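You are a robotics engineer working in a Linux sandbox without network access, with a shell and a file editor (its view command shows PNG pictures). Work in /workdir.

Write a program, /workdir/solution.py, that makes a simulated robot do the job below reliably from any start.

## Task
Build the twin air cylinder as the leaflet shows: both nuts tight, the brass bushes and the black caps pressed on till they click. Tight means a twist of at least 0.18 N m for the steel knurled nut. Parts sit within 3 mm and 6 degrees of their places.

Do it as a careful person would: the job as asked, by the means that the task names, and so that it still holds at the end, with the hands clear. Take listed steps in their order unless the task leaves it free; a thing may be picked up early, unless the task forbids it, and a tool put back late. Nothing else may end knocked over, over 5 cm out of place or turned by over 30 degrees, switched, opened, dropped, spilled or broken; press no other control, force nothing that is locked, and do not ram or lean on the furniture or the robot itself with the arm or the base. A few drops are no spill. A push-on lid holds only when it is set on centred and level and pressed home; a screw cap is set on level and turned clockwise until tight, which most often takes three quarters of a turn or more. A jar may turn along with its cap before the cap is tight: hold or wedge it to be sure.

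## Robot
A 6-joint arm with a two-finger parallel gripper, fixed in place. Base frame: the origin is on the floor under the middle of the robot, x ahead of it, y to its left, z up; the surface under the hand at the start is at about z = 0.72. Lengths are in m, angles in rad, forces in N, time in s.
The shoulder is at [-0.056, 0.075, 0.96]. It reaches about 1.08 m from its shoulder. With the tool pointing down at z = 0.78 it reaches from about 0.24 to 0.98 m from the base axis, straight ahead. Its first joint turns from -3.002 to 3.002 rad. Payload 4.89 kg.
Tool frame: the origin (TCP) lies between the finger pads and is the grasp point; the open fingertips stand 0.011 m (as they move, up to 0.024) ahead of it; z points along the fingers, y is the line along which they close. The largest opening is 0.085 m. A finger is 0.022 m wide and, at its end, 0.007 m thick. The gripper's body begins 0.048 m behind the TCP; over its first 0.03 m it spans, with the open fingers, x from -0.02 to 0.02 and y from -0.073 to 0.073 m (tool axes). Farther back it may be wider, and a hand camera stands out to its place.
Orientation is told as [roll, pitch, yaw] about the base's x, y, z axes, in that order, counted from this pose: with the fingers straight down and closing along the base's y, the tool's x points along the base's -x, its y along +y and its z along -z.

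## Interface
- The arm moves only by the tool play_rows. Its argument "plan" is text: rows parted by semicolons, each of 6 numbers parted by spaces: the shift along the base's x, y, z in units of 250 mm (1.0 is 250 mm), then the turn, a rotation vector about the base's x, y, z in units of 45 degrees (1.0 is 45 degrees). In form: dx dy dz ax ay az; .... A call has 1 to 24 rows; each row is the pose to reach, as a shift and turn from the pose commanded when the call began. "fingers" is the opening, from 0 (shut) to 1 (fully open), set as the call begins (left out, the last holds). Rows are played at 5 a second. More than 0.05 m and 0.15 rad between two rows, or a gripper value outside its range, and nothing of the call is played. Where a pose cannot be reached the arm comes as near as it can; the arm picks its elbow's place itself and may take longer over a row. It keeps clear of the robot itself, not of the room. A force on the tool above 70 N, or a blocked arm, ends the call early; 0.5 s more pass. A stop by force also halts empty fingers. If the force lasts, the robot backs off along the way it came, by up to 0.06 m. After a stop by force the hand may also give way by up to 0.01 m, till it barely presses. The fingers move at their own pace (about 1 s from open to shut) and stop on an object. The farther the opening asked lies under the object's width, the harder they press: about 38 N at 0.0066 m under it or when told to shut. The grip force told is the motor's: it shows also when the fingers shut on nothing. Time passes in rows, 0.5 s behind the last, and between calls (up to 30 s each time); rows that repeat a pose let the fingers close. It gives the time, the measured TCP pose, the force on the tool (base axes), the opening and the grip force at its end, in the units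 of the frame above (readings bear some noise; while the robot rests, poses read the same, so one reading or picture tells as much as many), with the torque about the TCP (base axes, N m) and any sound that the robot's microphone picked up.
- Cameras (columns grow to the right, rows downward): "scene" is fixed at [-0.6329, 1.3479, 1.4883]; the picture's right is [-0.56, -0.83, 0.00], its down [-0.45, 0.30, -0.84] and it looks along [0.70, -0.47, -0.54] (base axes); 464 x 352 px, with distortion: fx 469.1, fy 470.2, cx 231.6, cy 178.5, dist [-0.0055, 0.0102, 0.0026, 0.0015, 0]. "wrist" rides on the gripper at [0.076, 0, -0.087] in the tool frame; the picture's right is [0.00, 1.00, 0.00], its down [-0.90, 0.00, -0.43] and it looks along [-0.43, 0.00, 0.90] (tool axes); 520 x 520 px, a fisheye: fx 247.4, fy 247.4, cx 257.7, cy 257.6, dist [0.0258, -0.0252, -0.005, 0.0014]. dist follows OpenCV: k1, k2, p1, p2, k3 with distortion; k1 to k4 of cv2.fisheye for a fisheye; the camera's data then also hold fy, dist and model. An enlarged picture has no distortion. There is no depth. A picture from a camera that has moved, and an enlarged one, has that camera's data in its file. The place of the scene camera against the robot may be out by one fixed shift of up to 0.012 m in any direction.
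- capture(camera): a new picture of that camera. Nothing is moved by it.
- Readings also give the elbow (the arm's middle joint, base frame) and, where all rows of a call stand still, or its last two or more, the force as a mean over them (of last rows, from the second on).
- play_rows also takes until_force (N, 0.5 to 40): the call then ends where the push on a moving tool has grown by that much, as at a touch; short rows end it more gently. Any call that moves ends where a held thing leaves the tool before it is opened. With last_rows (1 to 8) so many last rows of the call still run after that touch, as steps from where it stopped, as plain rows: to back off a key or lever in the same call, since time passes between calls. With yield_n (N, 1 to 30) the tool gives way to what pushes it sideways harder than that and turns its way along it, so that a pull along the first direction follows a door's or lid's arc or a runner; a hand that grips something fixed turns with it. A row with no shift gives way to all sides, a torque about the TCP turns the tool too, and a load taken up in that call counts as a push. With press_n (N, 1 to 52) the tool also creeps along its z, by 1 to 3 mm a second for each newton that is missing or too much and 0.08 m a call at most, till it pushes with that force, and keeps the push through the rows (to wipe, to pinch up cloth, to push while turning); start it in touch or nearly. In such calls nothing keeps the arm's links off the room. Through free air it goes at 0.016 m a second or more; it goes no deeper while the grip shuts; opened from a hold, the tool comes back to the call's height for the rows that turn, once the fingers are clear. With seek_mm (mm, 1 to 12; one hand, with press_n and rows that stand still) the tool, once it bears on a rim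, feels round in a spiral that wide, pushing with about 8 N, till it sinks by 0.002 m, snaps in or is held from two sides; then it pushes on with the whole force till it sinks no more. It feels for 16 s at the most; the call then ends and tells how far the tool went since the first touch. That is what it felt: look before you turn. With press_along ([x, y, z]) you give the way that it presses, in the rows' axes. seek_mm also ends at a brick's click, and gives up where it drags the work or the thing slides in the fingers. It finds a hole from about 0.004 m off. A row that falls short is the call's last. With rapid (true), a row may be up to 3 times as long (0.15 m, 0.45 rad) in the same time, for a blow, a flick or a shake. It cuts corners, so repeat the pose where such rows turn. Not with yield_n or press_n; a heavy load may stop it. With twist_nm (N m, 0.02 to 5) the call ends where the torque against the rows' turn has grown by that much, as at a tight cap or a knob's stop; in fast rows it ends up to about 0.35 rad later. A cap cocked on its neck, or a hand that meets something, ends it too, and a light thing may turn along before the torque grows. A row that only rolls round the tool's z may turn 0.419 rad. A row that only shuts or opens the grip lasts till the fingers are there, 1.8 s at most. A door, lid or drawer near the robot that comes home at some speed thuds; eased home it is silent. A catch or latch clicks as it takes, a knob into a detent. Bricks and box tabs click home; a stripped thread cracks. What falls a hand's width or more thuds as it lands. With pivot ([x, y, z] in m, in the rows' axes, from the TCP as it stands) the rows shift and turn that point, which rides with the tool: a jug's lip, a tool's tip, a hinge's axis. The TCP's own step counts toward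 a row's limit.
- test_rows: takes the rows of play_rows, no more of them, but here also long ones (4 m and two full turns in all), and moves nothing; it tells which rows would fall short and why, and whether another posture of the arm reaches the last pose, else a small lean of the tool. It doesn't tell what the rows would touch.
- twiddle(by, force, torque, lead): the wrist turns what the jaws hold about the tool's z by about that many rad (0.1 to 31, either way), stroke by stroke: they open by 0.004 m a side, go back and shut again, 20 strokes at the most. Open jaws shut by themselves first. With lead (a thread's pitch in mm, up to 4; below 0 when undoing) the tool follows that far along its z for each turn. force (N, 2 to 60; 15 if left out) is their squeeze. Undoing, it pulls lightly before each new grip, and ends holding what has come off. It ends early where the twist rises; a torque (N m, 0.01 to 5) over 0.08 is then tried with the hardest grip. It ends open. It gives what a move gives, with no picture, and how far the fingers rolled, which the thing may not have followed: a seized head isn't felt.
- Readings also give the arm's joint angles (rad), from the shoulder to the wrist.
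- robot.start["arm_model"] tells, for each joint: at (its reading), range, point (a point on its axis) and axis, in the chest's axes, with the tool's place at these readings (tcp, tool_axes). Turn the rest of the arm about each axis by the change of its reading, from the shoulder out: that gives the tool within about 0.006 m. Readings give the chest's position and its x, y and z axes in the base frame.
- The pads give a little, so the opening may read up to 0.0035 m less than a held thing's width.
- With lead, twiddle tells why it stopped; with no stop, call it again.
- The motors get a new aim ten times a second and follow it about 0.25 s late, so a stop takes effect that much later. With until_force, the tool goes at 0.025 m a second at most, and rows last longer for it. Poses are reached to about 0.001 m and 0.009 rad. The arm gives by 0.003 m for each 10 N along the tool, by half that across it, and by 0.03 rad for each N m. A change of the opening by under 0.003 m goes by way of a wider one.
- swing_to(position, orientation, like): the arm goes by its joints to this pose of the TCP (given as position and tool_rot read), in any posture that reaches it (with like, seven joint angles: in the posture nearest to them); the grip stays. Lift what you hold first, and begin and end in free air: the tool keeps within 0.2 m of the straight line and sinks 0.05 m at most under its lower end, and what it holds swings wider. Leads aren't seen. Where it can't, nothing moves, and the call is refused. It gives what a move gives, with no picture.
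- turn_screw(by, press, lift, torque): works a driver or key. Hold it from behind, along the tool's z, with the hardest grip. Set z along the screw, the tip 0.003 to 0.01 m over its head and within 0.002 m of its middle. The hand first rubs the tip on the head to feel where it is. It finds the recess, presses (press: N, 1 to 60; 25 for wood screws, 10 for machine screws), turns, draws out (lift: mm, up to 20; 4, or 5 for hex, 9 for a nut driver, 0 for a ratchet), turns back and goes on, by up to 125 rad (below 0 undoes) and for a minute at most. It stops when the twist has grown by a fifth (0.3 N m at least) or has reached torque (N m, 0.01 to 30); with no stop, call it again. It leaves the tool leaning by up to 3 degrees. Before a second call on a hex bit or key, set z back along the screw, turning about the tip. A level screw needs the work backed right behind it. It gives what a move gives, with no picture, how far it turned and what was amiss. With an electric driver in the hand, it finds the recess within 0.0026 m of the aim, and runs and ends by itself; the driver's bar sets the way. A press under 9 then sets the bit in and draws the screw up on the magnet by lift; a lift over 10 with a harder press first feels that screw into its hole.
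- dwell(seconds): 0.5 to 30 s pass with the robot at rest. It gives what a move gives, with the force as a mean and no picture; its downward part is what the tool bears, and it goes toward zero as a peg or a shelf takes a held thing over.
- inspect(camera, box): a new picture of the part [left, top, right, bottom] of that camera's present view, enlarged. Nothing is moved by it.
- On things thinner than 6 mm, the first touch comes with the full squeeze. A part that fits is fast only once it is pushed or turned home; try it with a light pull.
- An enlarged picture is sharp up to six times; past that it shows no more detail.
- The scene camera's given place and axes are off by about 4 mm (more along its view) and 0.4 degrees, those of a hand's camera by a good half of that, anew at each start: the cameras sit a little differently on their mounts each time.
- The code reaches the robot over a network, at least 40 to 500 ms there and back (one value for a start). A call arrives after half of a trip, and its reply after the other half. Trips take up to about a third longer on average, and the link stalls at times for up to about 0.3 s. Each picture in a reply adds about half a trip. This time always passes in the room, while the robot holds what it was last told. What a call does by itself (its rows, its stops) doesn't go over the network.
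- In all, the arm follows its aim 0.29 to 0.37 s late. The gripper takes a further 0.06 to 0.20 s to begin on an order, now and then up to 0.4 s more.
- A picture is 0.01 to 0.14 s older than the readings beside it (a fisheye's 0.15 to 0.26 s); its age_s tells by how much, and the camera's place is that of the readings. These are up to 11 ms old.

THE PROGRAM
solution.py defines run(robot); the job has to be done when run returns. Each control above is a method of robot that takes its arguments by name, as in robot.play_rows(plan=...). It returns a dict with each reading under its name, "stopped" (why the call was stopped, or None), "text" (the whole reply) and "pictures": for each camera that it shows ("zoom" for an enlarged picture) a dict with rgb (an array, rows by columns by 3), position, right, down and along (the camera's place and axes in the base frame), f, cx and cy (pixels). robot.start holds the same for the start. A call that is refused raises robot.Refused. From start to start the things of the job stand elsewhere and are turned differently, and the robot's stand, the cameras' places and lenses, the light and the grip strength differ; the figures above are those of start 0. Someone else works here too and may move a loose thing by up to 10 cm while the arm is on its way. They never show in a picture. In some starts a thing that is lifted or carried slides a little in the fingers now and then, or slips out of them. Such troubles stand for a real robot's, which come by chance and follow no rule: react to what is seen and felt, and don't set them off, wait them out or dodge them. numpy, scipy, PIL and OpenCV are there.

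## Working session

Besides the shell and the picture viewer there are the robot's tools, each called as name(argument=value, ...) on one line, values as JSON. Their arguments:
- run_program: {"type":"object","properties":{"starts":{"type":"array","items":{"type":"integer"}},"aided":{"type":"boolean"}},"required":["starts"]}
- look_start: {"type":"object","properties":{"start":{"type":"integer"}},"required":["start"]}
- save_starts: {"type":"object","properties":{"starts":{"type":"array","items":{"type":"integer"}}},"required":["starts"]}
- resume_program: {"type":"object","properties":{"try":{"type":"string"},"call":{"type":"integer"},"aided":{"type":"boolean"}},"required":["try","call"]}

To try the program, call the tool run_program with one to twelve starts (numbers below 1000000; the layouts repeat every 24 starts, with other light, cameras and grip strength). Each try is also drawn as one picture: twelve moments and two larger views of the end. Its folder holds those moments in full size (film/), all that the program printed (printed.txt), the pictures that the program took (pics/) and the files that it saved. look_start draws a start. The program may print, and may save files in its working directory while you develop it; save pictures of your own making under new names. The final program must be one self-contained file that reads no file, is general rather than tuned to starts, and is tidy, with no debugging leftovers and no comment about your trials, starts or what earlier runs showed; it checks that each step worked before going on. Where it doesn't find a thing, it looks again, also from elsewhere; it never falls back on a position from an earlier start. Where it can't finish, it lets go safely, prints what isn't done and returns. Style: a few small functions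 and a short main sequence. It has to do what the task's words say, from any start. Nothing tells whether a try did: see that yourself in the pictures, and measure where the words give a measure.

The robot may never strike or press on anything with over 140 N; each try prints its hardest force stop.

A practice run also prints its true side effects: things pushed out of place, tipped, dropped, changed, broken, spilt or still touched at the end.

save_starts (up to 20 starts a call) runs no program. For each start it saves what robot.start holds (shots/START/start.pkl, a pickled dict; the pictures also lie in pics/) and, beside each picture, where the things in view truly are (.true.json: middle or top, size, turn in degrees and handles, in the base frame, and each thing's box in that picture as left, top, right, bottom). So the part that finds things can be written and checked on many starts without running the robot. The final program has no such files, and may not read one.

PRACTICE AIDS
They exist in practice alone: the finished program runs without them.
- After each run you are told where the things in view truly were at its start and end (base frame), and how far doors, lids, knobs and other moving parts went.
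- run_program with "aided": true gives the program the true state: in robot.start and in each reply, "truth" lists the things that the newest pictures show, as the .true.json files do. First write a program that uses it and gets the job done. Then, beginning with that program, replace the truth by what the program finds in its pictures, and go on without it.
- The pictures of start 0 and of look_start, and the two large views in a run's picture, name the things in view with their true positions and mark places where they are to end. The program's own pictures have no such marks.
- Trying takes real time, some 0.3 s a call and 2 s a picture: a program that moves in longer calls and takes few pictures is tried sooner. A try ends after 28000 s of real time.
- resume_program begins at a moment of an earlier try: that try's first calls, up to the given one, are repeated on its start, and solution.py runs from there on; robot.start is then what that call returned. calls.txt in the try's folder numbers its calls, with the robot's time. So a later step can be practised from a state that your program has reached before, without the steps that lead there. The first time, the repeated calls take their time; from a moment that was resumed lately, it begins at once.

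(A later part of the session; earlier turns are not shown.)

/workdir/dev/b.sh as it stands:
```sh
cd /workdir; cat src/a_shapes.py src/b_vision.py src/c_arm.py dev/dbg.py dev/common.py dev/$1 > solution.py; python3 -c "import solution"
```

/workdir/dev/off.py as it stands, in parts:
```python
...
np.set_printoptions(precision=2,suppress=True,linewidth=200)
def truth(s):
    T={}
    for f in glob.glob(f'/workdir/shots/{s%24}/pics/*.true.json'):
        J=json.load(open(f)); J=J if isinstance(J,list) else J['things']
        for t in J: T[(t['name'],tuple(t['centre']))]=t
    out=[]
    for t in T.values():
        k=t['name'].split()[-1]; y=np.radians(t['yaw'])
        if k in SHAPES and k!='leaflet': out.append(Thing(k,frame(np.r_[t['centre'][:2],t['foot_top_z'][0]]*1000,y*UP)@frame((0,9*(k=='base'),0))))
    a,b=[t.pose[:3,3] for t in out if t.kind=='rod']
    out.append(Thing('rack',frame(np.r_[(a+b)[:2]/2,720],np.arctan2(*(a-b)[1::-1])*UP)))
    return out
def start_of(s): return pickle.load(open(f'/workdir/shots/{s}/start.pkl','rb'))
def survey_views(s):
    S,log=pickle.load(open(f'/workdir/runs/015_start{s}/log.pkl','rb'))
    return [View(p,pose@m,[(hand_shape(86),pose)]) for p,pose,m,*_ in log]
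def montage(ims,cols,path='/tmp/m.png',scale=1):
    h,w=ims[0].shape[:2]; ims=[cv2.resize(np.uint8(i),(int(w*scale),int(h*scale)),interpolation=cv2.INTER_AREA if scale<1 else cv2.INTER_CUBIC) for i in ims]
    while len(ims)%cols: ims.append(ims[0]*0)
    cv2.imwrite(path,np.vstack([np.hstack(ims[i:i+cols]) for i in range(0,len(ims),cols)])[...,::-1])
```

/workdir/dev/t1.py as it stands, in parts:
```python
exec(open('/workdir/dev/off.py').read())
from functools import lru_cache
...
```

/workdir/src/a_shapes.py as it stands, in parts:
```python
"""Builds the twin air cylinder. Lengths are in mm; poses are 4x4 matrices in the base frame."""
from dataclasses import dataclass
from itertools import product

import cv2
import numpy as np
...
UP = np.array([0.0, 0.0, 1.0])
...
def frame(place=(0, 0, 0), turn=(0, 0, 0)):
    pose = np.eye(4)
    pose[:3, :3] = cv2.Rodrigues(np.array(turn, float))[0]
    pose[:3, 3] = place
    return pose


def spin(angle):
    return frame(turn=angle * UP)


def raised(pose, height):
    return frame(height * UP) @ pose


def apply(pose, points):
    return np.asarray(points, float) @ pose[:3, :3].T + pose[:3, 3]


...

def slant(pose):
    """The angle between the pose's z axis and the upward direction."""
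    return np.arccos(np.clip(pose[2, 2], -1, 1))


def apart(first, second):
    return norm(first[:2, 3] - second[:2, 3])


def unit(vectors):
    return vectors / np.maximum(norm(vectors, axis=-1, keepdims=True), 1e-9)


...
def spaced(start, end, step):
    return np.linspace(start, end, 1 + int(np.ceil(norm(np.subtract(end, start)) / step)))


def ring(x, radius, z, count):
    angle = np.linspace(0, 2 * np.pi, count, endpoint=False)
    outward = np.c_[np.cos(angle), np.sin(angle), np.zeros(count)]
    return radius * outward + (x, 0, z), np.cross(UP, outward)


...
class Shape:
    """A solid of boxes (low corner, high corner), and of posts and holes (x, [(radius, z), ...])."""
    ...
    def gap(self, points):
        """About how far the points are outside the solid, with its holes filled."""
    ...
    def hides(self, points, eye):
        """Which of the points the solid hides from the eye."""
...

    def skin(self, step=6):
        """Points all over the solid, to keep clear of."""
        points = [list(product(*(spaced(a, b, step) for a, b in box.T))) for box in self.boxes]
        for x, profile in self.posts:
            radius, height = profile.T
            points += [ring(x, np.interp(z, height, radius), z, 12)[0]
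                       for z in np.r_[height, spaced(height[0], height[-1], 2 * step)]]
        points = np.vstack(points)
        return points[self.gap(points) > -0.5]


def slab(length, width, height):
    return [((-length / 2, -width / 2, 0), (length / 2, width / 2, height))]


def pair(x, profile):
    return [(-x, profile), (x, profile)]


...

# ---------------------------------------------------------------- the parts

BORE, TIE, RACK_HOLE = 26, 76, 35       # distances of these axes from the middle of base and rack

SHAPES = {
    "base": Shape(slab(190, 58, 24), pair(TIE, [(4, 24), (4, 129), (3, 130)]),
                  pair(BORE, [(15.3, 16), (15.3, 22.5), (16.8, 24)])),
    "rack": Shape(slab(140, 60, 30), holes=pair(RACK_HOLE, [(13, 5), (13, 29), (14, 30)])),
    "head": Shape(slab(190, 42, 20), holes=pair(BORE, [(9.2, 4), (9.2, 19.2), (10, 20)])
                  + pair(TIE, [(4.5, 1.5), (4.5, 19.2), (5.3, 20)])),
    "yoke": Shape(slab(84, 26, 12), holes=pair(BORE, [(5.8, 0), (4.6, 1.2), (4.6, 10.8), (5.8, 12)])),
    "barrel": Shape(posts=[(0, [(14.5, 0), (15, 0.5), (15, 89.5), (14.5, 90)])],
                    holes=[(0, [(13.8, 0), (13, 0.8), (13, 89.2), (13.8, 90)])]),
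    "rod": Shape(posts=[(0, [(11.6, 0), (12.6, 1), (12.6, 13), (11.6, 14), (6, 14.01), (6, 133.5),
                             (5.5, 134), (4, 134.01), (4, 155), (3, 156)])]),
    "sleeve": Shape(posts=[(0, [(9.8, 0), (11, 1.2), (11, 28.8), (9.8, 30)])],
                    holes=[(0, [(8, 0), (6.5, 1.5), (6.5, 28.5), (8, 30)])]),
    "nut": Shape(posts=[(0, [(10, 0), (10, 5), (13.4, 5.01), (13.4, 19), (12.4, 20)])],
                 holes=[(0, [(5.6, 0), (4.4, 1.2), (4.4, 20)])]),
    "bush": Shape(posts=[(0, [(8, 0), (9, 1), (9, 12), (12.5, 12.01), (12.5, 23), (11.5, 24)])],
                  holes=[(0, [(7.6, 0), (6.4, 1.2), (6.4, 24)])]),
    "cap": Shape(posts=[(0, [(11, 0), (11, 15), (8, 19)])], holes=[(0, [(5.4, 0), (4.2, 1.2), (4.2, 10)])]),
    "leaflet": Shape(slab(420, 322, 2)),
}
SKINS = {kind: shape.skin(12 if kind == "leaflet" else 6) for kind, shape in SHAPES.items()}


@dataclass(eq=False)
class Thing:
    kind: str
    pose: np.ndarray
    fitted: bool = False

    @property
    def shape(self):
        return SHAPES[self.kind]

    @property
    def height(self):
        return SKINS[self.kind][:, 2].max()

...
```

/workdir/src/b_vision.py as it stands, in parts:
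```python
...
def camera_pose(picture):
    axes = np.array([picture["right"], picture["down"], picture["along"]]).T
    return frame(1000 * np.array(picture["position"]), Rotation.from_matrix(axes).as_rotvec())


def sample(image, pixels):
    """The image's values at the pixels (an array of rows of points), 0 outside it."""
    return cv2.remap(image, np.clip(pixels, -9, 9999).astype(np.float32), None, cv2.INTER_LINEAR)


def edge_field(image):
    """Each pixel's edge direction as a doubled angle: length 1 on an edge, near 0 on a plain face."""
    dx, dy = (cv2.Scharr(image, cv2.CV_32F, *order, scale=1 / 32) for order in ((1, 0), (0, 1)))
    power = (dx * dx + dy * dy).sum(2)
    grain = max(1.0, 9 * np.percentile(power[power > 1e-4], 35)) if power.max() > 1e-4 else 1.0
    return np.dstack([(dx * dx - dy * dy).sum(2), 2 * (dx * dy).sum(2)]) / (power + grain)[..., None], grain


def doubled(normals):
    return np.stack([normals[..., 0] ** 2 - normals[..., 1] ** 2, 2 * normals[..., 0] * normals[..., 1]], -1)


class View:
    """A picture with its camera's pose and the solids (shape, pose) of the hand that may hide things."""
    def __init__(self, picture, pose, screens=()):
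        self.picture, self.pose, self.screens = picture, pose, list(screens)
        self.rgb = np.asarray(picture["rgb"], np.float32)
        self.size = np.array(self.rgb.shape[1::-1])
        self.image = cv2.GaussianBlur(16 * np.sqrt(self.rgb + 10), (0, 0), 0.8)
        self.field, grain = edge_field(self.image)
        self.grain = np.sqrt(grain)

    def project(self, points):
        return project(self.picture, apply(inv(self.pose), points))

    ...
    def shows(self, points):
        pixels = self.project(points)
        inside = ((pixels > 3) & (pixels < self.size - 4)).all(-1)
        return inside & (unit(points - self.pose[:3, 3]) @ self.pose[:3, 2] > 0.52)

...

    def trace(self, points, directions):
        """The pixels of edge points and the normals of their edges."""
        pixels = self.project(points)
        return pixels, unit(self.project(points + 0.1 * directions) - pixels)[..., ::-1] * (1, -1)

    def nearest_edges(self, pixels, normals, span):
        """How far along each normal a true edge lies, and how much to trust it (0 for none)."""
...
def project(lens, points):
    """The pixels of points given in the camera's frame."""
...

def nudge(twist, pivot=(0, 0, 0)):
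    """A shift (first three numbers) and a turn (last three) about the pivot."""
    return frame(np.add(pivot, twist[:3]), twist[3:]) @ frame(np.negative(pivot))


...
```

View /tmp/m.png

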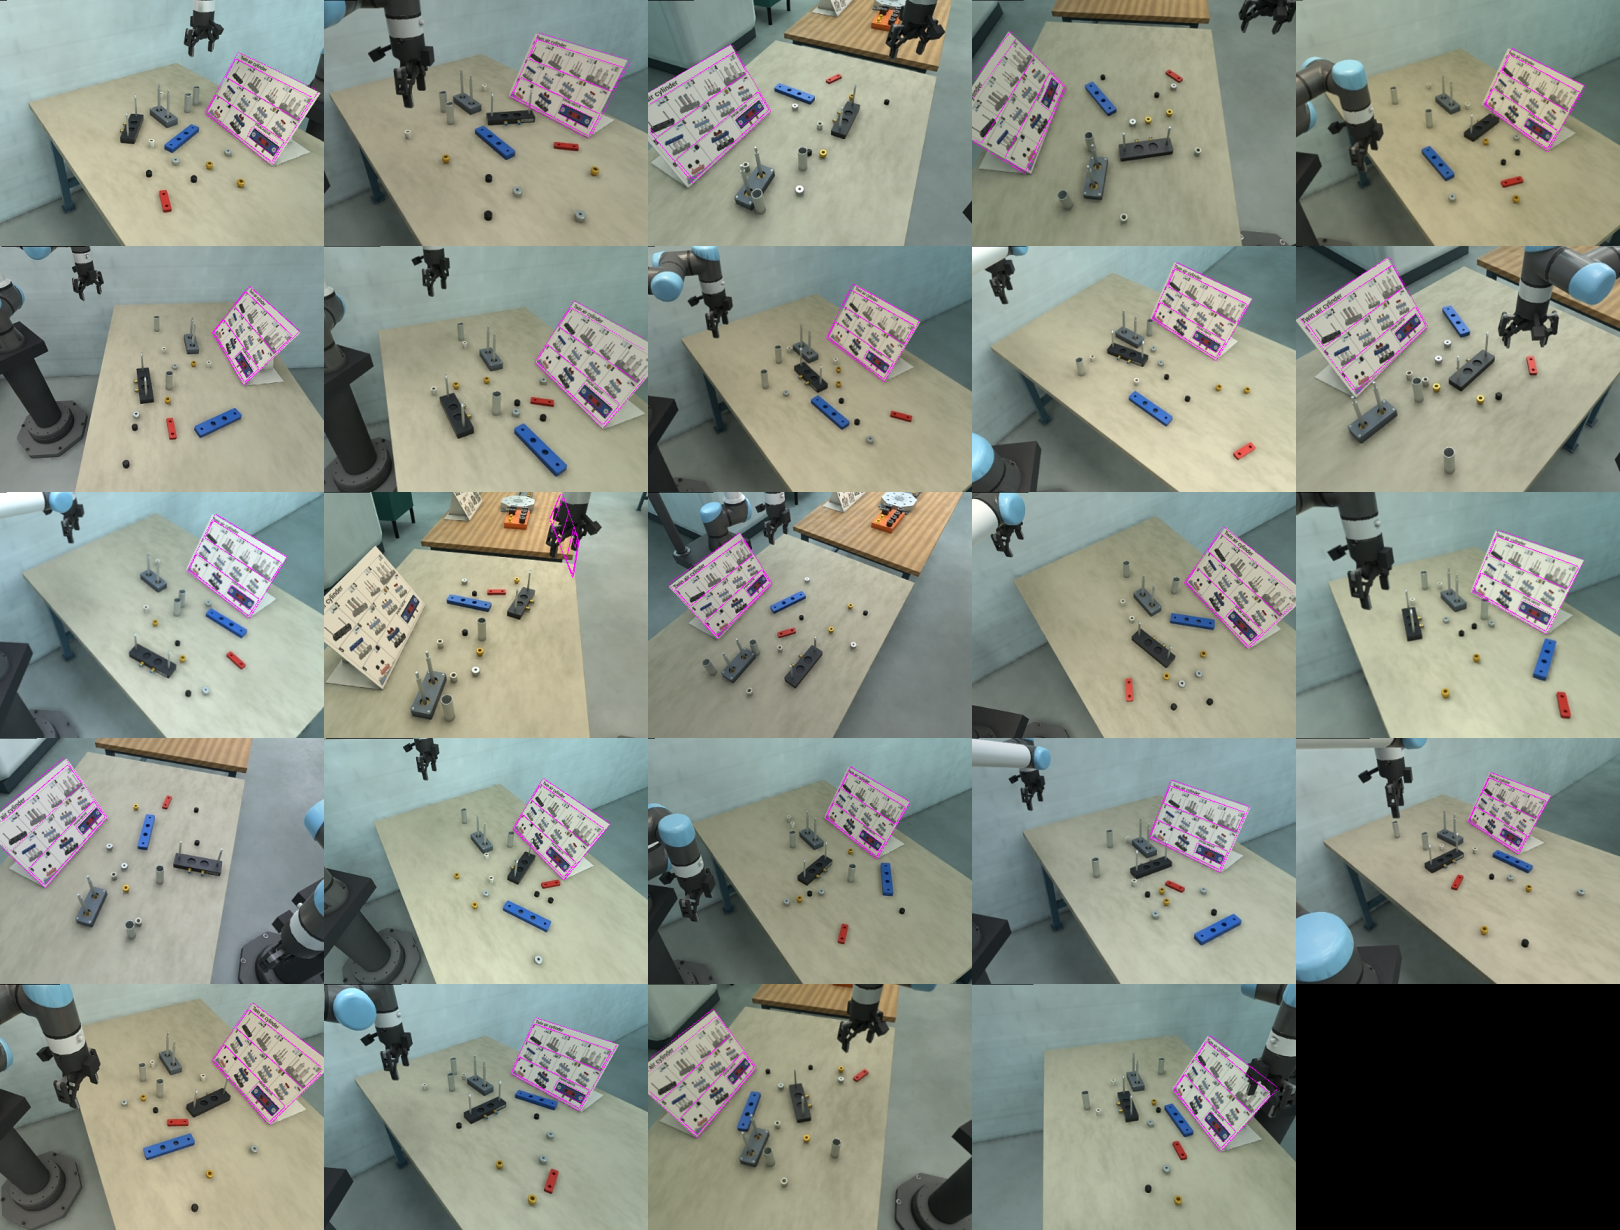

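```bash
cd /workdir && mkdir -p old && cp -r src old/src1 && python3 - <<'EOF'
s=open('src/a_shapes.py').read()
head=s[:s.index('# ---------------------------------------------------------------- the parts')]
head=head.replace('''from dataclasses import dataclass
from itertools import product
''','''from dataclasses import dataclass
from functools import cached_property
from itertools import product
''')
head=head.replace('''def raised(pose, height):''','''def tilt(angle):
    return frame(turn=(0, angle, 0))


def about(axes, motion):
    """The motion, given in those axes, in the base frame."""
    return axes @ motion @ inv(axes)


def raised(pose, height):''')
head=head.replace('''def slant(pose):''','''def bearing(vector):
    return np.arctan2(vector[1], vector[0])


def slant(pose):''')
head=head.replace('''def ring(x, radius, z, count):''','''def lattice(middle, radius, step):
    """A level square of points, as rows by columns."""
    steps = np.arange(step / 2 - radius, radius, step)
    return np.dstack(np.meshgrid(steps, steps, [0])) + middle


def ring(x, radius, z, count):''')
a=head.index('    def skin(self, step=6):'); b=head.index('def slab(')
head=head[:a]+'''    @cached_property
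    def skin(self):
        """Points all over the solid."""
        points = [list(product(*(spaced(a, b, max(7, (b - a) / 30)) for a, b in box.T))) for box in self.boxes]
        for x, profile in self.posts:
            radius, height = profile.T
            points += [ring(x, np.interp(z, height, radius), z, 12)[0]
                       for z in np.r_[height, spaced(height[0], height[-1], 12)]]
        points = np.vstack(points)
        return points[self.gap(points) > -0.5]

    @cached_property
    def corners(self):
        return np.vstack([list(product(*box.T)) for box in self.boxes])


'''+head[b:]
tail='''# ---------------------------------------------------------------- the parts

@dataclass(frozen=True, eq=False)
class Kind:
    name: str
    colour: str
    shape: Shape
    width: float = 0        # between the fingers
    grip: float = 0         # height of the fingertips over its foot
    seats: tuple = (0,)     # its places along the base
    level: float = 0        # height of its foot once it is fitted
    entry: float = 0        # height of its foot where it first meets the assembly
    bulk: Shape = None      # the room it may take up, if that is more than its shape


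BORES, TIES, RACK_HOLES = (-26, 26), (-76, 76), (-35, 35)
TIE_RODS = [(x, [(4, 24), (4, 129), (3, 130)]) for x in TIES]

LEAFLET = Kind("leaflet", "blue", Shape([((-210, 0, -2), (210, 305, 0)), ((-203, 10, 0), (203, 99, 0.1)),
                                         ((-203, 187, 0), (203, 276, 0.1)), ((53, 33, 0.1), (193, 77, 0.2))]))
BASE = Kind("base", "any", Shape(slab(190, 58, 24), TIE_RODS, drilled(BORES, (15.3, 16), (15.3, 22.5), (16.8, 24))),
            width=29, grip=17, bulk=Shape(slab(190, 58, 24) + slab(66, 94, 20), TIE_RODS))
RACK = Kind("rack", "any", Shape(slab(140, 60, 30), holes=drilled(RACK_HOLES, (13, 29), (14, 30))))
BARREL = Kind("barrel", "pale", Shape([], [(0, [(14.5, 0), (15, 0.5), (15, 89.5), (14.5, 90)])],
                                      drilled([0], (13.8, 0), (13, 0.8), (13, 89.2), (13.8, 90))),
              width=30, grip=64, seats=BORES, level=16, entry=24)
ROD = Kind("piston rod", "any", Shape([], [(0, [(11.6, 0), (12.6, 1), (12.6, 13), (11.6, 14), (6, 14.01),
                                                (6, 133.5), (5.5, 134), (4, 134.01), (4, 155), (3, 156)])]),
           width=12, grip=108, seats=BORES, level=16, entry=106)
SLEEVE = Kind("sleeve", "pale", Shape([], [(0, [(9.8, 0), (11, 1.2), (11, 28.8), (9.8, 30)])],
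                                      drilled([0], (8, 0), (6.5, 1.5), (6.5, 28.5), (8, 30))),
              width=22, grip=12, seats=BORES, level=30, entry=172)
HEAD = Kind("head", "blue", Shape(slab(190, 42, 20), [], drilled(TIES, (6, 0), (4.5, 1.5), (4.5, 19.2), (5.3, 20))
                                  + drilled(BORES, (16.8, 0), (15.3, 1.5), (15.3, 5), (9.2, 5.01), (9.2, 19.2), (10, 20))),
            width=42, grip=3, level=101, entry=172)
NUT = Kind("nut", "pale", Shape([], [(0, [(10, 0), (10, 5), (13.4, 5.01), (13.4, 19), (12.4, 20)])],
                                drilled([0], (5.6, 0), (4.4, 1.2), (4.4, 20))),
           width=28, grip=6, seats=TIES, level=121, entry=130)
BUSH = Kind("bush", "brass", Shape([], [(0, [(8, 0), (9, 1), (9, 12), (12.5, 12.01), (12.5, 23), (11.5, 24)])],
                                   drilled([0], (7.6, 0), (6.4, 1.2), (6.4, 24))),
            width=25, grip=13.5, seats=BORES, level=109, entry=172)
YOKE = Kind("yoke", "red", Shape(slab(84, 26, 12), [], drilled(BORES, (5.8, 0), (4.6, 1.2), (4.6, 10.8), (5.8, 12))),
            width=26, grip=2, level=150, entry=172)
CAP = Kind("cap", "black", Shape([], [(0, [(11, 0), (11, 15), (8, 19)])], drilled([0], (5.4, 0), (4.2, 1.2), (4.2, 10))),
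           width=22, grip=4, seats=BORES, level=162, entry=172)
PARTS = (BARREL, ROD, SLEEVE, HEAD, NUT, BUSH, YOKE, CAP)       # in the leaflet's order


@dataclass(eq=False)
class Thing:
    kind: Kind
    pose: np.ndarray = None     # None while it is not known
    seat: float = 0
    fitted: bool = False

    @property
    def shape(self):
        return self.kind.shape

    @property
    def bulk(self):
        return self.kind.bulk or self.kind.shape

    @property
    def height(self):
        return self.shape.skin[:, 2].max()

    @property
    def middle(self):
        return apply(self.pose, self.height / 2 * UP)

    @property
    def skin(self):
        return apply(self.pose, self.bulk.skin)

    @property
    def round(self):
        return not self.shape.boxes

    @property
    def upright(self):
        return slant(self.pose) < 0.3


def resting(kind, turn):
    """The pose, turned like this, in which a part lies on the origin."""
    pose = frame(-Thing(kind, turn).middle) @ turn
    return raised(pose, -Thing(kind, pose).skin[:, 2].min())


def ways_to_rest(kind, fallen):
    if kind is LEAFLET:
        return [frame(turn=(np.pi / 3, 0, 0))]
    angles = [0]
    if fallen and kind in PARTS:
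        angles += [np.pi / 2 + 0.055 * (kind is ROD)] + [np.pi] * (kind in (HEAD, NUT, BUSH, CAP))
    return [resting(kind, frame(turn=(angle, 0, 0))) for angle in angles]


'''
head=head.replace('''def pair(x, profile):
    return [(-x, profile), (x, profile)]
''','''def drilled(places, *profile):
    return [(x, profile) for x in places]
''')
open('src/a_shapes.py','w').write(head+tail)

s=open('src/b_vision.py').read()
s=s[:s.index('def nudge(')]
s=s.replace('''    def trace(self, points, directions):''','''    def colour(self, thing):
        """The name of the colour that the picture has where the thing would be."""
        points = thing.shape.skin
        points = points[points[:, 2] > 0.8 * thing.height] * (0.85, 0.85, 1)
        red, green, blue = np.median(sample(self.rgb, self.project(apply(thing.pose, points))[None])[0], axis=0) + 4
        tests = {"red": red > 1.6 * green, "blue": blue > 1.45 * red, "brass": blue < 0.58 * red,
                 "black": green < 0.42 * np.percentile(self.rgb[::8, ::8, 1], 75), "pale": True}
        return next(name for name, passed in tests.items() if passed)

    def trace(self, points, directions):''')
s+='''def nudge(twist):
    """A shift (first three numbers) and a turn (last three)."""
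    return frame(twist[:3], twist[3:])


def edge_equations(view, pose, edges, span, movers):
    """Linear equations for small twists, in the movers' axes, that bring model edges onto true ones."""
    points, directions = apply(pose, edges[0]), edges[1] @ pose[:3, :3].T
    pixels, normals = view.trace(points, directions)
    reach = max(2.0, span * view.scale(points.mean(0)))
    offsets, trust = view.nearest_edges(pixels, normals, reach)
    slopes = [((view.project(apply(about(mover, nudge(twist)), points)) - pixels) * normals).sum(1) / 1e-4
              for mover in movers for twist in 1e-4 * np.eye(6)]
    return np.transpose(slopes), offsets, trust, np.full(len(points), reach / 4)


def solve(equations, give, so_far=0):
    """Robust least squares; give tells how far each unknown may stray from where it began."""
    slopes, offsets, trust, tolerance = (np.concatenate(column) for column in zip(*equations))
    slopes, change = slopes * give, np.zeros(len(give))
    for softness in (4, 2, 1, 1, 1):
        weight = trust / (1 + ((offsets - slopes @ change) / (softness * tolerance)) ** 2) / (2 * tolerance) ** 2
        change = np.linalg.solve((slopes.T * weight) @ slopes + np.eye(len(give)),
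                                 (slopes.T * weight) @ offsets - so_far / np.maximum(give, 1e-9))
    return change * give, np.mean((trust > 0) & (abs(offsets - slopes @ change) < 2 * tolerance))


def snap(view, pose, edges, axes, slack):
    """The best of a grid of poses, within the slack along and about each of the axes."""
    points, directions = (column[::1 + len(column) // 200] for column in edges)
    lever = np.r_[1, 1, 1, [np.percentile(norm(apply(inv(axes) @ pose, points), axis=1), 80)] * 3]
    scale = view.scale(apply(pose, points.mean(0)))
    step = max(0.6, 1.2 / scale)
    while np.prod(2 * np.floor(slack * lever / step) + 1) > 3000:
        step *= 1.15
    grid = [np.arange(-int(most * arm / step), most * arm / step + 1e-6) * step / arm for most, arm in zip(slack, lever)]
    poses = about(axes, np.array([nudge(twist) for twist in product(*grid)])) @ pose
    turns = poses[:, :3, :3].transpose(0, 2, 1)
    pixels, normals = view.trace(points @ turns + poses[:, None, :3, 3], directions @ turns)
    field = cv2.GaussianBlur(view.field, (0, 0), 0.45 * step * scale)
    return poses[(sample(field, pixels) * doubled(normals)).sum((1, 2)).argmax()]


def refine(view, pose, edges, axes, give):
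    """The share of the edges that are really there, and the pose that fits them best."""
    total = np.zeros(6)
    for span in (1.5, 0.8, 0.4, 0.3):
        twist, share = solve([edge_equations(view, pose, edges, span, [axes])], give, total)
        pose, total = about(axes, nudge(twist)) @ pose, total + twist
    return share, pose


def locate(thing, view, slack, others=(), axes=None, enough=0.55):
    """Corrects the thing's pose if enough of its edges are found near it; returns their share, or else 0."""
    axes, slack = frame(thing.middle) if axes is None else axes, np.array(slack, float)
    edges = view.edges(thing, others)
    if len(edges[0]) < 20:
        return 0
    share, pose = refine(view, thing.pose, edges, axes, slack)
    moved = Thing(thing.kind, snap(view, thing.pose, edges, axes, slack))
    edges = view.edges(moved, [other for other in others if other is not thing])
    if len(edges[0]) >= 20:
        rival = refine(view, moved.pose, edges, axes, slack)
        share, pose = rival if rival[0] > share + 0.03 else (share, pose)
    if share < enough:
        return 0
    thing.pose = pose
    return share


def fit_mount(thing, views):
    """Refines a standing thing's pose together with the camera's; returns the camera's correction."""
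    correction, give = np.eye(4), np.array([5, 5, 5, 0, 0, 0.05, 3, 3, 3, 0.01, 0.01, 0.01])
    edges = [view.edges(thing) for view in views]
    for span in (6, 4, 3, 2, 1.2, 0.8, 0.5, 0.4):
        twists, share = solve([edge_equations(view, thing.pose, seen, span, [thing.pose, view.pose])
                               for view, seen in zip(views, edges)], give)
        thing.pose, correction = thing.pose @ nudge(twists[:6]), correction @ inv(nudge(twists[6:]))
        for view in views:
            view.pose = view.pose @ inv(nudge(twists[6:]))
    return correction, share


class Chart:
    """A picture redrawn from straight above, level by level, to search for outlines."""

    def __init__(self, view, middle, radius):
        self.view, self.middle, self.radius, self.levels = view, middle, radius, {}

    def level(self, cell, height):
        if (cell, height) not in self.levels:
            spots = lattice(self.middle + height * UP, self.radius, 8 * cell)
            pixels, shown = (cv2.resize(np.float32(values), None, fx=8, fy=8)
                             for values in (self.view.project(spots), self.view.shows(spots)))
            self.levels[cell, height] = edge_field(sample(self.view.image, pixels))[0] * (shown > 0.99)[..., None]
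        return self.levels[cell, height]

    def match(self, cell, points, directions):
        """How well these edges fit at each place."""
        size = round(2 * self.radius / cell)
        total = np.zeros((size, size), np.float32)
        for (x, y, z), normal in zip(np.int32(np.round(points / cell)), unit(directions[:, 1::-1] * (1, -1))):
            window = self.level(cell, z * cell)[max(0, y):size + min(0, y), max(0, x):size + min(0, x)]
            total[max(0, -y):size - max(0, y), max(0, -x):size - max(0, x)] += cv2.transform(window, doubled(normal)[None])
        return total / len(points)

    def guesses(self, kind, rest):
        """The likeliest places of a thing that rests this way, as (score, thing)."""
        points, directions = (column[::1 + len(column) // 80] for column in kind.shape.edges(apply(inv(rest), 600 * UP)))
        span = norm(apply(rest, points)[:, :2], axis=1).max()
        cell = 1.5 if span < 50 else 3 if span < 150 else 6
        sweep = (0.01 if abs(rest[2, 2]) > 0.9 else 2 * np.pi) if Thing(kind).round else np.pi * (1 + (kind is LEAFLET))
        poses = [spin(yaw) @ rest for yaw in np.arange(0, sweep, 1.6 * cell / span)]
        best, which = 0, 0
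        for index, pose in enumerate(poses):
            score = self.match(cell, apply(pose, points), directions @ pose[:3, :3].T)
            best, which = np.maximum(best, score), np.where(score > best, index, which)
        peaks = (best > 0.36) & (best == cv2.dilate(best, np.ones((15, 15))))
        found = sorted(zip(best[peaks], lattice(self.middle, self.radius, cell)[peaks], which[peaks]), key=lambda peak: -peak[0])
        found = [(score, Thing(kind, frame(place) @ poses[index])) for score, place, index in found[:40]]
        return [(score, thing) for score, thing in found if kind.colour in ("any", self.view.colour(thing))]


'''
open('src/b_vision.py','w').write(s)
s=open('dev/off.py').read()
s=s.replace("if k in SHAPES and k!='leaflet': out.append(Thing(k,","if k in KN and k!='leaflet': out.append(Thing(KN[k],").replace("t.kind=='rod'","t.kind is ROD").replace("Thing('rack'","Thing(RACK").replace("def truth(s):","KN={k.name.split()[-1]:k for k in PARTS+(BASE,)}\ndef truth(s):")
open('dev/off.py','w').write(s)
EOF
cat > dev/t2.py <<'EOF'
exec(open('/workdir/dev/off.py').read())
L={}
for s in range(24):
    t0=time.time(); sc=start_of(s)['pictures']['scene']; v=View(sc,camera_pose(sc)); c=v.pose[:3,3]+v.pose[:3,2]*(720-v.pose[2,3])/v.pose[2,2]
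    G=Chart(v,c,768).guesses(LEAFLET,ways_to_rest(LEAFLET,0)[0])
    print(s,[(round(float(a),2),round(float(locate(t,v,(8,8,0,0,0,.04),enough=0)),2)) for a,t in G[:3]],G[0][1].pose[:3,3] if G else None,round(time.time()-t0,1))
    if G: L[s]=G[0][1].pose
pickle.dump(L,open('/workdir/dev/leaf.pkl','wb'))
EOF
cat > dev/t3.py <<'EOF'
exec(open('/workdir/dev/off.py').read())
from collections import defaultdict
tp=defaultdict(list); fp=defaultdict(list); cols=defaultdict(lambda:defaultdict(int))
for s in (0,1,2,3,5,12,14,17):
    T=truth(s); best={t:[] for t in T}; t0=time.time()
    for v in survey_views(s):
        C=Chart(v,np.r_[v.pose[:2,3],720],384)
        for k in (BASE,RACK)+PARTS:
            if k is ROD: continue
            for sc,g in C.guesses(k,np.eye(4)):
                m=[t for t in T if t.kind is k and apart(t.pose,g.pose)<9]
                if m: best[m[0]].append(sc)
                else: fp[k.name].append(sc)
    for t,b in best.items():
        if t.kind is not ROD: tp[t.kind.name].append((round(float(max(b,default=0)),2),len(b)))
    print(s,time.time()-t0)
for k in tp: print(k,sorted(tp[k])[:6],'fp',len(fp[k]),np.sort(fp[k])[::-1][:40:8])
EOF
python3 dev/t2.py > /tmp/t2.txt 2>&1 & python3 dev/t3.py; wait; cat /tmp/t2.txt
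```

```text
0 22.565388679504395
1 20.327152013778687
2 21.72269892692566
3 21.434224843978882
5 18.733543634414673
12 19.87647032737732
14 22.92548155784607
17 21.539936065673828
base [(0.47, 3), (0.5, 2), (0.52, 2), (0.53, 2), (0.53, 3), (0.54, 3)] fp 25 [0.48 0.41 0.39 0.36]
head [(0.76, 1), (0.79, 2), (0.8, 2), (0.81, 1), (0.82, 3), (0.84, 2)] fp 35 [0.6  0.54 0.52 0.49 0.44]
yoke [(0.82, 2), (0.83, 3), (0.85, 1), (0.85, 2), (0.85, 2), (0.91, 2)] fp 0 []
barrel [(0.73, 2), (0.75, 2), (0.75, 3), (0.76, 2), (0.78, 2), (0.79, 2)] fp 568 [0.86 0.72 0.69 0.68 0.67]
sleeve [(0.65, 3), (0.67, 1), (0.68, 3), (0.7, 2), (0.7, 3), (0.72, 2)] fp 641 [0.93 0.82 0.78 0.76 0.75]
nut [(0.77, 2), (0.77, 3), (0.79, 3), (0.79, 3), (0.8, 2), (0.8, 3)] fp 427 [0.96 0.87 0.79 0.77 0.75]
bush [(0.44, 1), (0.72, 1), (0.72, 3), (0.73, 1), (0.74, 1), (0.74, 1)] fp 12 [0.76 0.49]
cap [(0.0, 0), (0.64, 1), (0.75, 2), (0.81, 2), (0.81, 3), (0.84, 2)] fp 228 [0.99 0.83 0.74 0.69 0.66]
rack [(0.68, 3), (0.69, 2), (0.7, 3), (0.7, 3), (0.72, 2), (0.74, 3)] fp 335 [0.58 0.53 0.51 0.49 0.49]
0 [(0.37, 0.25)] [206.04 643.72 720.  ] 2.2
1 [(0.4, 0.22)] [667.98 312.24 720.  ] 2.2
2 [(0.55, 0.73)] [690.75 703.33 720.  ] 2.3
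3 [] None 2.1
4 [] None 2.1
5 [] None 2.1
6 [(0.39, 0.15)] [982.86 -24.58 720.  ] 2.2
7 [(0.49, 0.26), (0.4, 0.19), (0.36, 0.21)] [827.47 121.77 720.  ] 2.7
8 [] None 1.9
9 [] None 1.6
10 [(0.4, 0.23)] [856.29 399.7  720.  ] 1.8
11 [] None 1.6
12 [] None 1.6
13 [] None 1.7
14 [] None 1.6
15 [] None 1.6
16 [(0.42, 0.22)] [925.52 119.63 720.  ] 1.8
17 [] None 1.8
18 [] None 2.1
19 [(0.37, 0.19)] [585.86 516.61 720.  ] 2.3
20 [(0.39, 0.21)] [851.48 199.4  720.  ] 2.3
21 [] None 2.0
22 [] None 2.0
23 [(0.48, 0.24), (0.46, 0.28)] [549.09 213.01 720.  ] 2.5
```

```bash
cd /workdir && python3 - <<'EOF'
s=open('src/a_shapes.py').read()
s=s.replace('Kind("leaflet", "blue"','Kind("leaflet", "any"')
open('src/a_shapes.py','w').write(s)
s=open('src/b_vision.py').read()
a=s.index('    def guesses(')
s=s[:a]+'''    def guesses(self, kind, rest):
        """Where a thing of this kind may be that rests this way, likeliest first."""
        points, directions = kind.shape.edges(apply(inv(rest), 600 * UP))
        chosen = np.flatnonzero(abs(directions @ rest[2, :3]) < 0.9)
        points, directions = (column[chosen[::1 + len(chosen) // 80]] for column in (points, directions))
        span = norm(apply(rest, points)[:, :2], axis=1).max()
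        cell = 1.5 if span < 50 else 3 if span < 150 else 6
        sweep = (0.01 if abs(rest[2, 2]) > 0.9 else 2 * np.pi) if Thing(kind).round else np.pi * (1 + (kind is LEAFLET))
        poses = [spin(yaw) @ rest for yaw in np.arange(0, sweep, 1.6 * cell / span)]
        best, which = 0, 0
        for index, pose in enumerate(poses):
            score = self.match(cell, apply(pose, points), directions @ pose[:3, :3].T)
            best, which = np.maximum(best, score), np.where(score > best, index, which)
        peaks = (best > (0.3 if kind is LEAFLET else 0.48)) & (best == cv2.dilate(best, np.ones((15, 15))))
        found = sorted(zip(best[peaks], lattice(self.middle, self.radius, cell)[peaks], which[peaks]), key=lambda peak: -peak[0])
        return [(score, Thing(kind, frame(place) @ poses[index])) for score, place, index in found]


'''
s=s.replace('''        inside = ((pixels > 3) & (pixels < self.size - 4)).all(-1)
''','''        inside = ((pixels > 3) & (pixels < self.size - 4)).all(-1)
''')
s=s.replace('''        self.size = np.array(self.rgb.shape[1::-1])
''','''        self.size = np.array(self.rgb.shape[1::-1])
        if picture.get("model") == "fisheye":
            self.size[1] = picture["cy"] + 0.15 * picture["f"]      # the fingers fill the rest
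''')
open('src/b_vision.py','w').write(s)
EOF
cat > dev/t2.py <<'EOF'
exec(open('/workdir/dev/off.py').read())
L={}
for s in range(24):
    t0=time.time(); sc=start_of(s)['pictures']['scene']; v=View(sc,camera_pose(sc)); c=v.pose[:3,3]+v.pose[:3,2]*(720-v.pose[2,3])/v.pose[2,2]
    G=[g for g in Chart(v,c,816).guesses(LEAFLET,ways_to_rest(LEAFLET,0)[0]) if norm(g[1].pose[:3,3]-c)<560][:6]
    R=[(round(float(a),2),round(float(locate(t,v,(12,12,0,0,0,.06),enough=0)),2)) for a,t in G]; i=np.argmax([r[1] for r in R])
    print(s,R[:4],i,G[i][1].pose[:3,3],round(time.time()-t0,1))
    L[s]=G[i][1].pose
pickle.dump(L,open('/workdir/dev/leaf.pkl','wb'))
EOF
cat > dev/t3.py <<'EOF'
exec(open('/workdir/dev/off.py').read())
from collections import defaultdict
L=pickle.load(open('/workdir/dev/leaf.pkl','rb'))
tp=defaultdict(list); fp=defaultdict(list); cols=defaultdict(lambda:defaultdict(int)); ims=[]
for s in (0,2,5,12,17):
    T=truth(s); best={t:[] for t in T}; t0=time.time(); lf=Thing(LEAFLET,L[s])
    for v in survey_views(s):
        C=Chart(v,np.r_[v.pose[:2,3],720],384); im=v.rgb.copy(); old=lf.pose; sh=locate(lf,v,(25,25,0,0,0,.05),enough=0.0); print(s,round(sh,2),len(v.edges(lf)[0]),(lf.pose-old)[:2,3],end=' | '); 
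        for k in (BASE,RACK)+PARTS:
            if k is ROD: continue
            for sc,g in C.guesses(k,np.eye(4)):
                m=[t for t in T if t.kind is k and apart(t.pose,g.pose)<9]
                top=apply(g.pose,[g.height*UP])+np.r_[[[0,0,0]],ring(0,8,0,6)[0]]
                if m: best[m[0]].append(sc)
                elif not any(t.bulk.hides(apply(inv(t.pose),top-(v.pose[:3,3]-top)*(top[0,2]-720)/(v.pose[2,3]-top[0,2])),apply(inv(t.pose),v.pose[:3,3])).any() for t in T+[lf]):
                    fp[k.name].append(sc); cv2.circle(im,tuple(np.int32(v.project(top[0]))),int((sc-.4)*25),(255,0,0) if g.round else (0,0,255))
        lf.pose=old
        if s in(2,12,0): ims.append(im[:320])
    for t,b in best.items():
        if t.kind is not ROD: tp[t.kind.name].append((round(float(max(b,default=0)),2),len(b)))
    print(s,time.time()-t0)
for k in tp: print(k,sorted(tp[k])[:6],'fp',len(fp[k]),np.sort(fp[k])[::-1][:80:16])
montage(ims,5,scale=.7)
EOF
python3 dev/t2.py;  python3 dev/t3.py
```

```text
0 [(0.65, 0.75), (0.48, 0.46), (0.47, 0.21), (0.45, 0.2)] 0 [107.27 482.87 720.  ] 3.3
1 [(0.63, 0.78), (0.5, 0.28), (0.45, 0.25), (0.44, 0.48)] 0 [791.29 641.74 720.  ] 3.6
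2 [(0.56, 0.76), (0.46, 0.51), (0.43, 0.25), (0.37, 0.35)] 0 [690.41 703.72 720.  ] 3.5
3 [(0.5, 0.71), (0.43, 0.41), (0.43, 0.34), (0.41, 0.31)] 0 [ 359.98 1014.58  720.  ] 3.6
4 [(0.7, 0.62), (0.5, 0.17), (0.47, 0.22), (0.47, 0.24)] 0 [876.56 542.84 720.  ] 3.8
5 [(0.72, 0.65), (0.5, 0.46), (0.47, 0.25), (0.46, 0.28)] 0 [841.24 718.6  720.  ] 3.7
6 [(0.64, 0.64), (0.45, 0.26), (0.45, 0.18), (0.44, 0.22)] 0 [920.96 303.62 720.  ] 3.8
7 [(0.66, 0.74), (0.51, 0.27), (0.49, 0.29), (0.49, 0.26)] 0 [822.24 593.47 720.  ] 3.7
8 [(0.66, 0.61), (0.53, 0.43), (0.43, 0.26), (0.42, 0.26)] 0 [779.24 669.45 720.  ] 3.8
9 [(0.55, 0.76), (0.36, 0.33), (0.36, 0.25), (0.36, 0.19)] 0 [611.59 780.41 720.  ] 3.6
10 [(0.72, 0.6), (0.49, 0.18), (0.45, 0.26), (0.45, 0.26)] 0 [896.94 562.44 720.  ] 3.5
11 [(0.46, 0.8), (0.44, 0.32), (0.43, 0.49), (0.4, 0.26)] 0 [788.27 699.63 720.  ] 3.4
12 [(0.6, 0.65), (0.49, 0.42), (0.46, 0.3), (0.4, 0.18)] 0 [ 449.77 -246.12  720.  ] 3.2
13 [(0.64, 0.78), (0.46, 0.32), (0.45, 0.32), (0.43, 0.3)] 0 [794.98 718.92 720.  ] 3.3
14 [(0.68, 0.67), (0.46, 0.2), (0.44, 0.21), (0.43, 0.23)] 0 [795.6  694.23 720.  ] 3.7
15 [(0.58, 0.81), (0.38, 0.28), (0.36, 0.36), (0.36, 0.32)] 0 [768.78 723.94 720.  ] 3.7
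16 [(0.69, 0.71), (0.49, 0.17), (0.43, 0.31), (0.43, 0.14)] 0 [822.67 533.02 720.  ] 3.6
17 [(0.69, 0.72), (0.5, 0.28), (0.45, 0.21), (0.42, 0.18)] 0 [810.35 697.99 720.  ] 3.5
18 [(0.69, 0.73), (0.49, 0.26), (0.47, 0.21), (0.43, 0.28)] 0 [697.67 767.68 720.  ] 3.6
19 [(0.63, 0.58), (0.54, 0.34), (0.53, 0.32), (0.52, 0.35)] 0 [550.91 835.32 720.  ] 3.3
20 [(0.6, 0.77), (0.48, 0.24), (0.47, 0.34), (0.46, 0.27)] 0 [931.45 534.24 720.  ] 3.3
21 [(0.66, 0.74), (0.45, 0.23), (0.45, 0.23), (0.43, 0.42)] 0 [815.84 718.1  720.  ] 3.4
22 [(0.54, 0.76), (0.43, 0.23), (0.39, 0.2), (0.38, 0.22)] 0 [768.6 766.9 720. ] 3.4
23 [(0.62, 0.6), (0.52, 0.3), (0.51, 0.29), (0.51, 0.24)] 0 [466.08  15.98 720.  ] 3.7
0 0.74 1229 [11.67 -0.5 ] | 0 0.73 1381 [ 8.14 -1.  ] | 0 0.78 1276 [12.58 -1.63] | 0 0.84 891 [ 8.89 -1.11] | 0 0.71 476 [7.62 5.14] | 0 25.846820831298828
2 0 0 [0. 0.] | 2 0 0 [0. 0.] | 2 0.43 1249 [-24.9   -2.52] | 2 0.51 1589 [-21.69 -18.71] | 2 0.79 355 [-29.75   5.61] | 2 24.419052124023438
5 0 0 [0. 0.] | 5 0.83 532 [16.22 -5.73] | 5 0.66 1137 [7.53 0.35] | 5 0 6 [0. 0.] | 5 0 0 [0. 0.] | 5 23.374730110168457
12 0 0 [0. 0.] | 12 0.93 285 [10.98 -5.3 ] | 12 0.69 800 [18.69  2.04] | 12 0.65 1309 [16.79  4.27] | 12 0.54 1820 [13.85 -2.18] | 12 27.448203325271606
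17 0 0 [0. 0.] | 17 0.77 408 [14.41  6.25] | 17 0.71 1293 [11.42  0.85] | 17 0.82 453 [7.47 0.56] | 17 0 0 [0. 0.] | 17 25.1617488861084
base [(0.63, 1), (0.63, 2), (0.64, 1), (0.64, 2), (0.66, 2)] fp 6 [0.55]
head [(0.76, 1), (0.81, 1), (0.82, 3), (0.84, 2), (0.88, 2)] fp 0 []
yoke [(0.82, 2), (0.83, 2), (0.85, 2), (0.91, 2), (0.91, 2)] fp 16 [0.7]
barrel [(0.73, 2), (0.75, 2), (0.75, 2), (0.76, 2), (0.77, 2), (0.78, 2)] fp 0 []
sleeve [(0.65, 2), (0.67, 1), (0.7, 2), (0.74, 2), (0.74, 2), (0.75, 2)] fp 5 [0.57]
nut [(0.77, 3), (0.79, 2), (0.79, 3), (0.8, 1), (0.8, 3), (0.87, 2)] fp 0 []
bush [(0.74, 2), (0.74, 2), (0.76, 2), (0.83, 2), (0.84, 2), (0.85, 2)] fp 1 [0.66]
cap [(0.64, 1), (0.81, 2), (0.84, 2), (0.85, 1), (0.85, 2), (0.89, 2)] fp 21 [0.61 0.51]
rack [(0.67, 2), (0.69, 2), (0.7, 2), (0.7, 2), (0.74, 2)] fp 4 [0.58]
```

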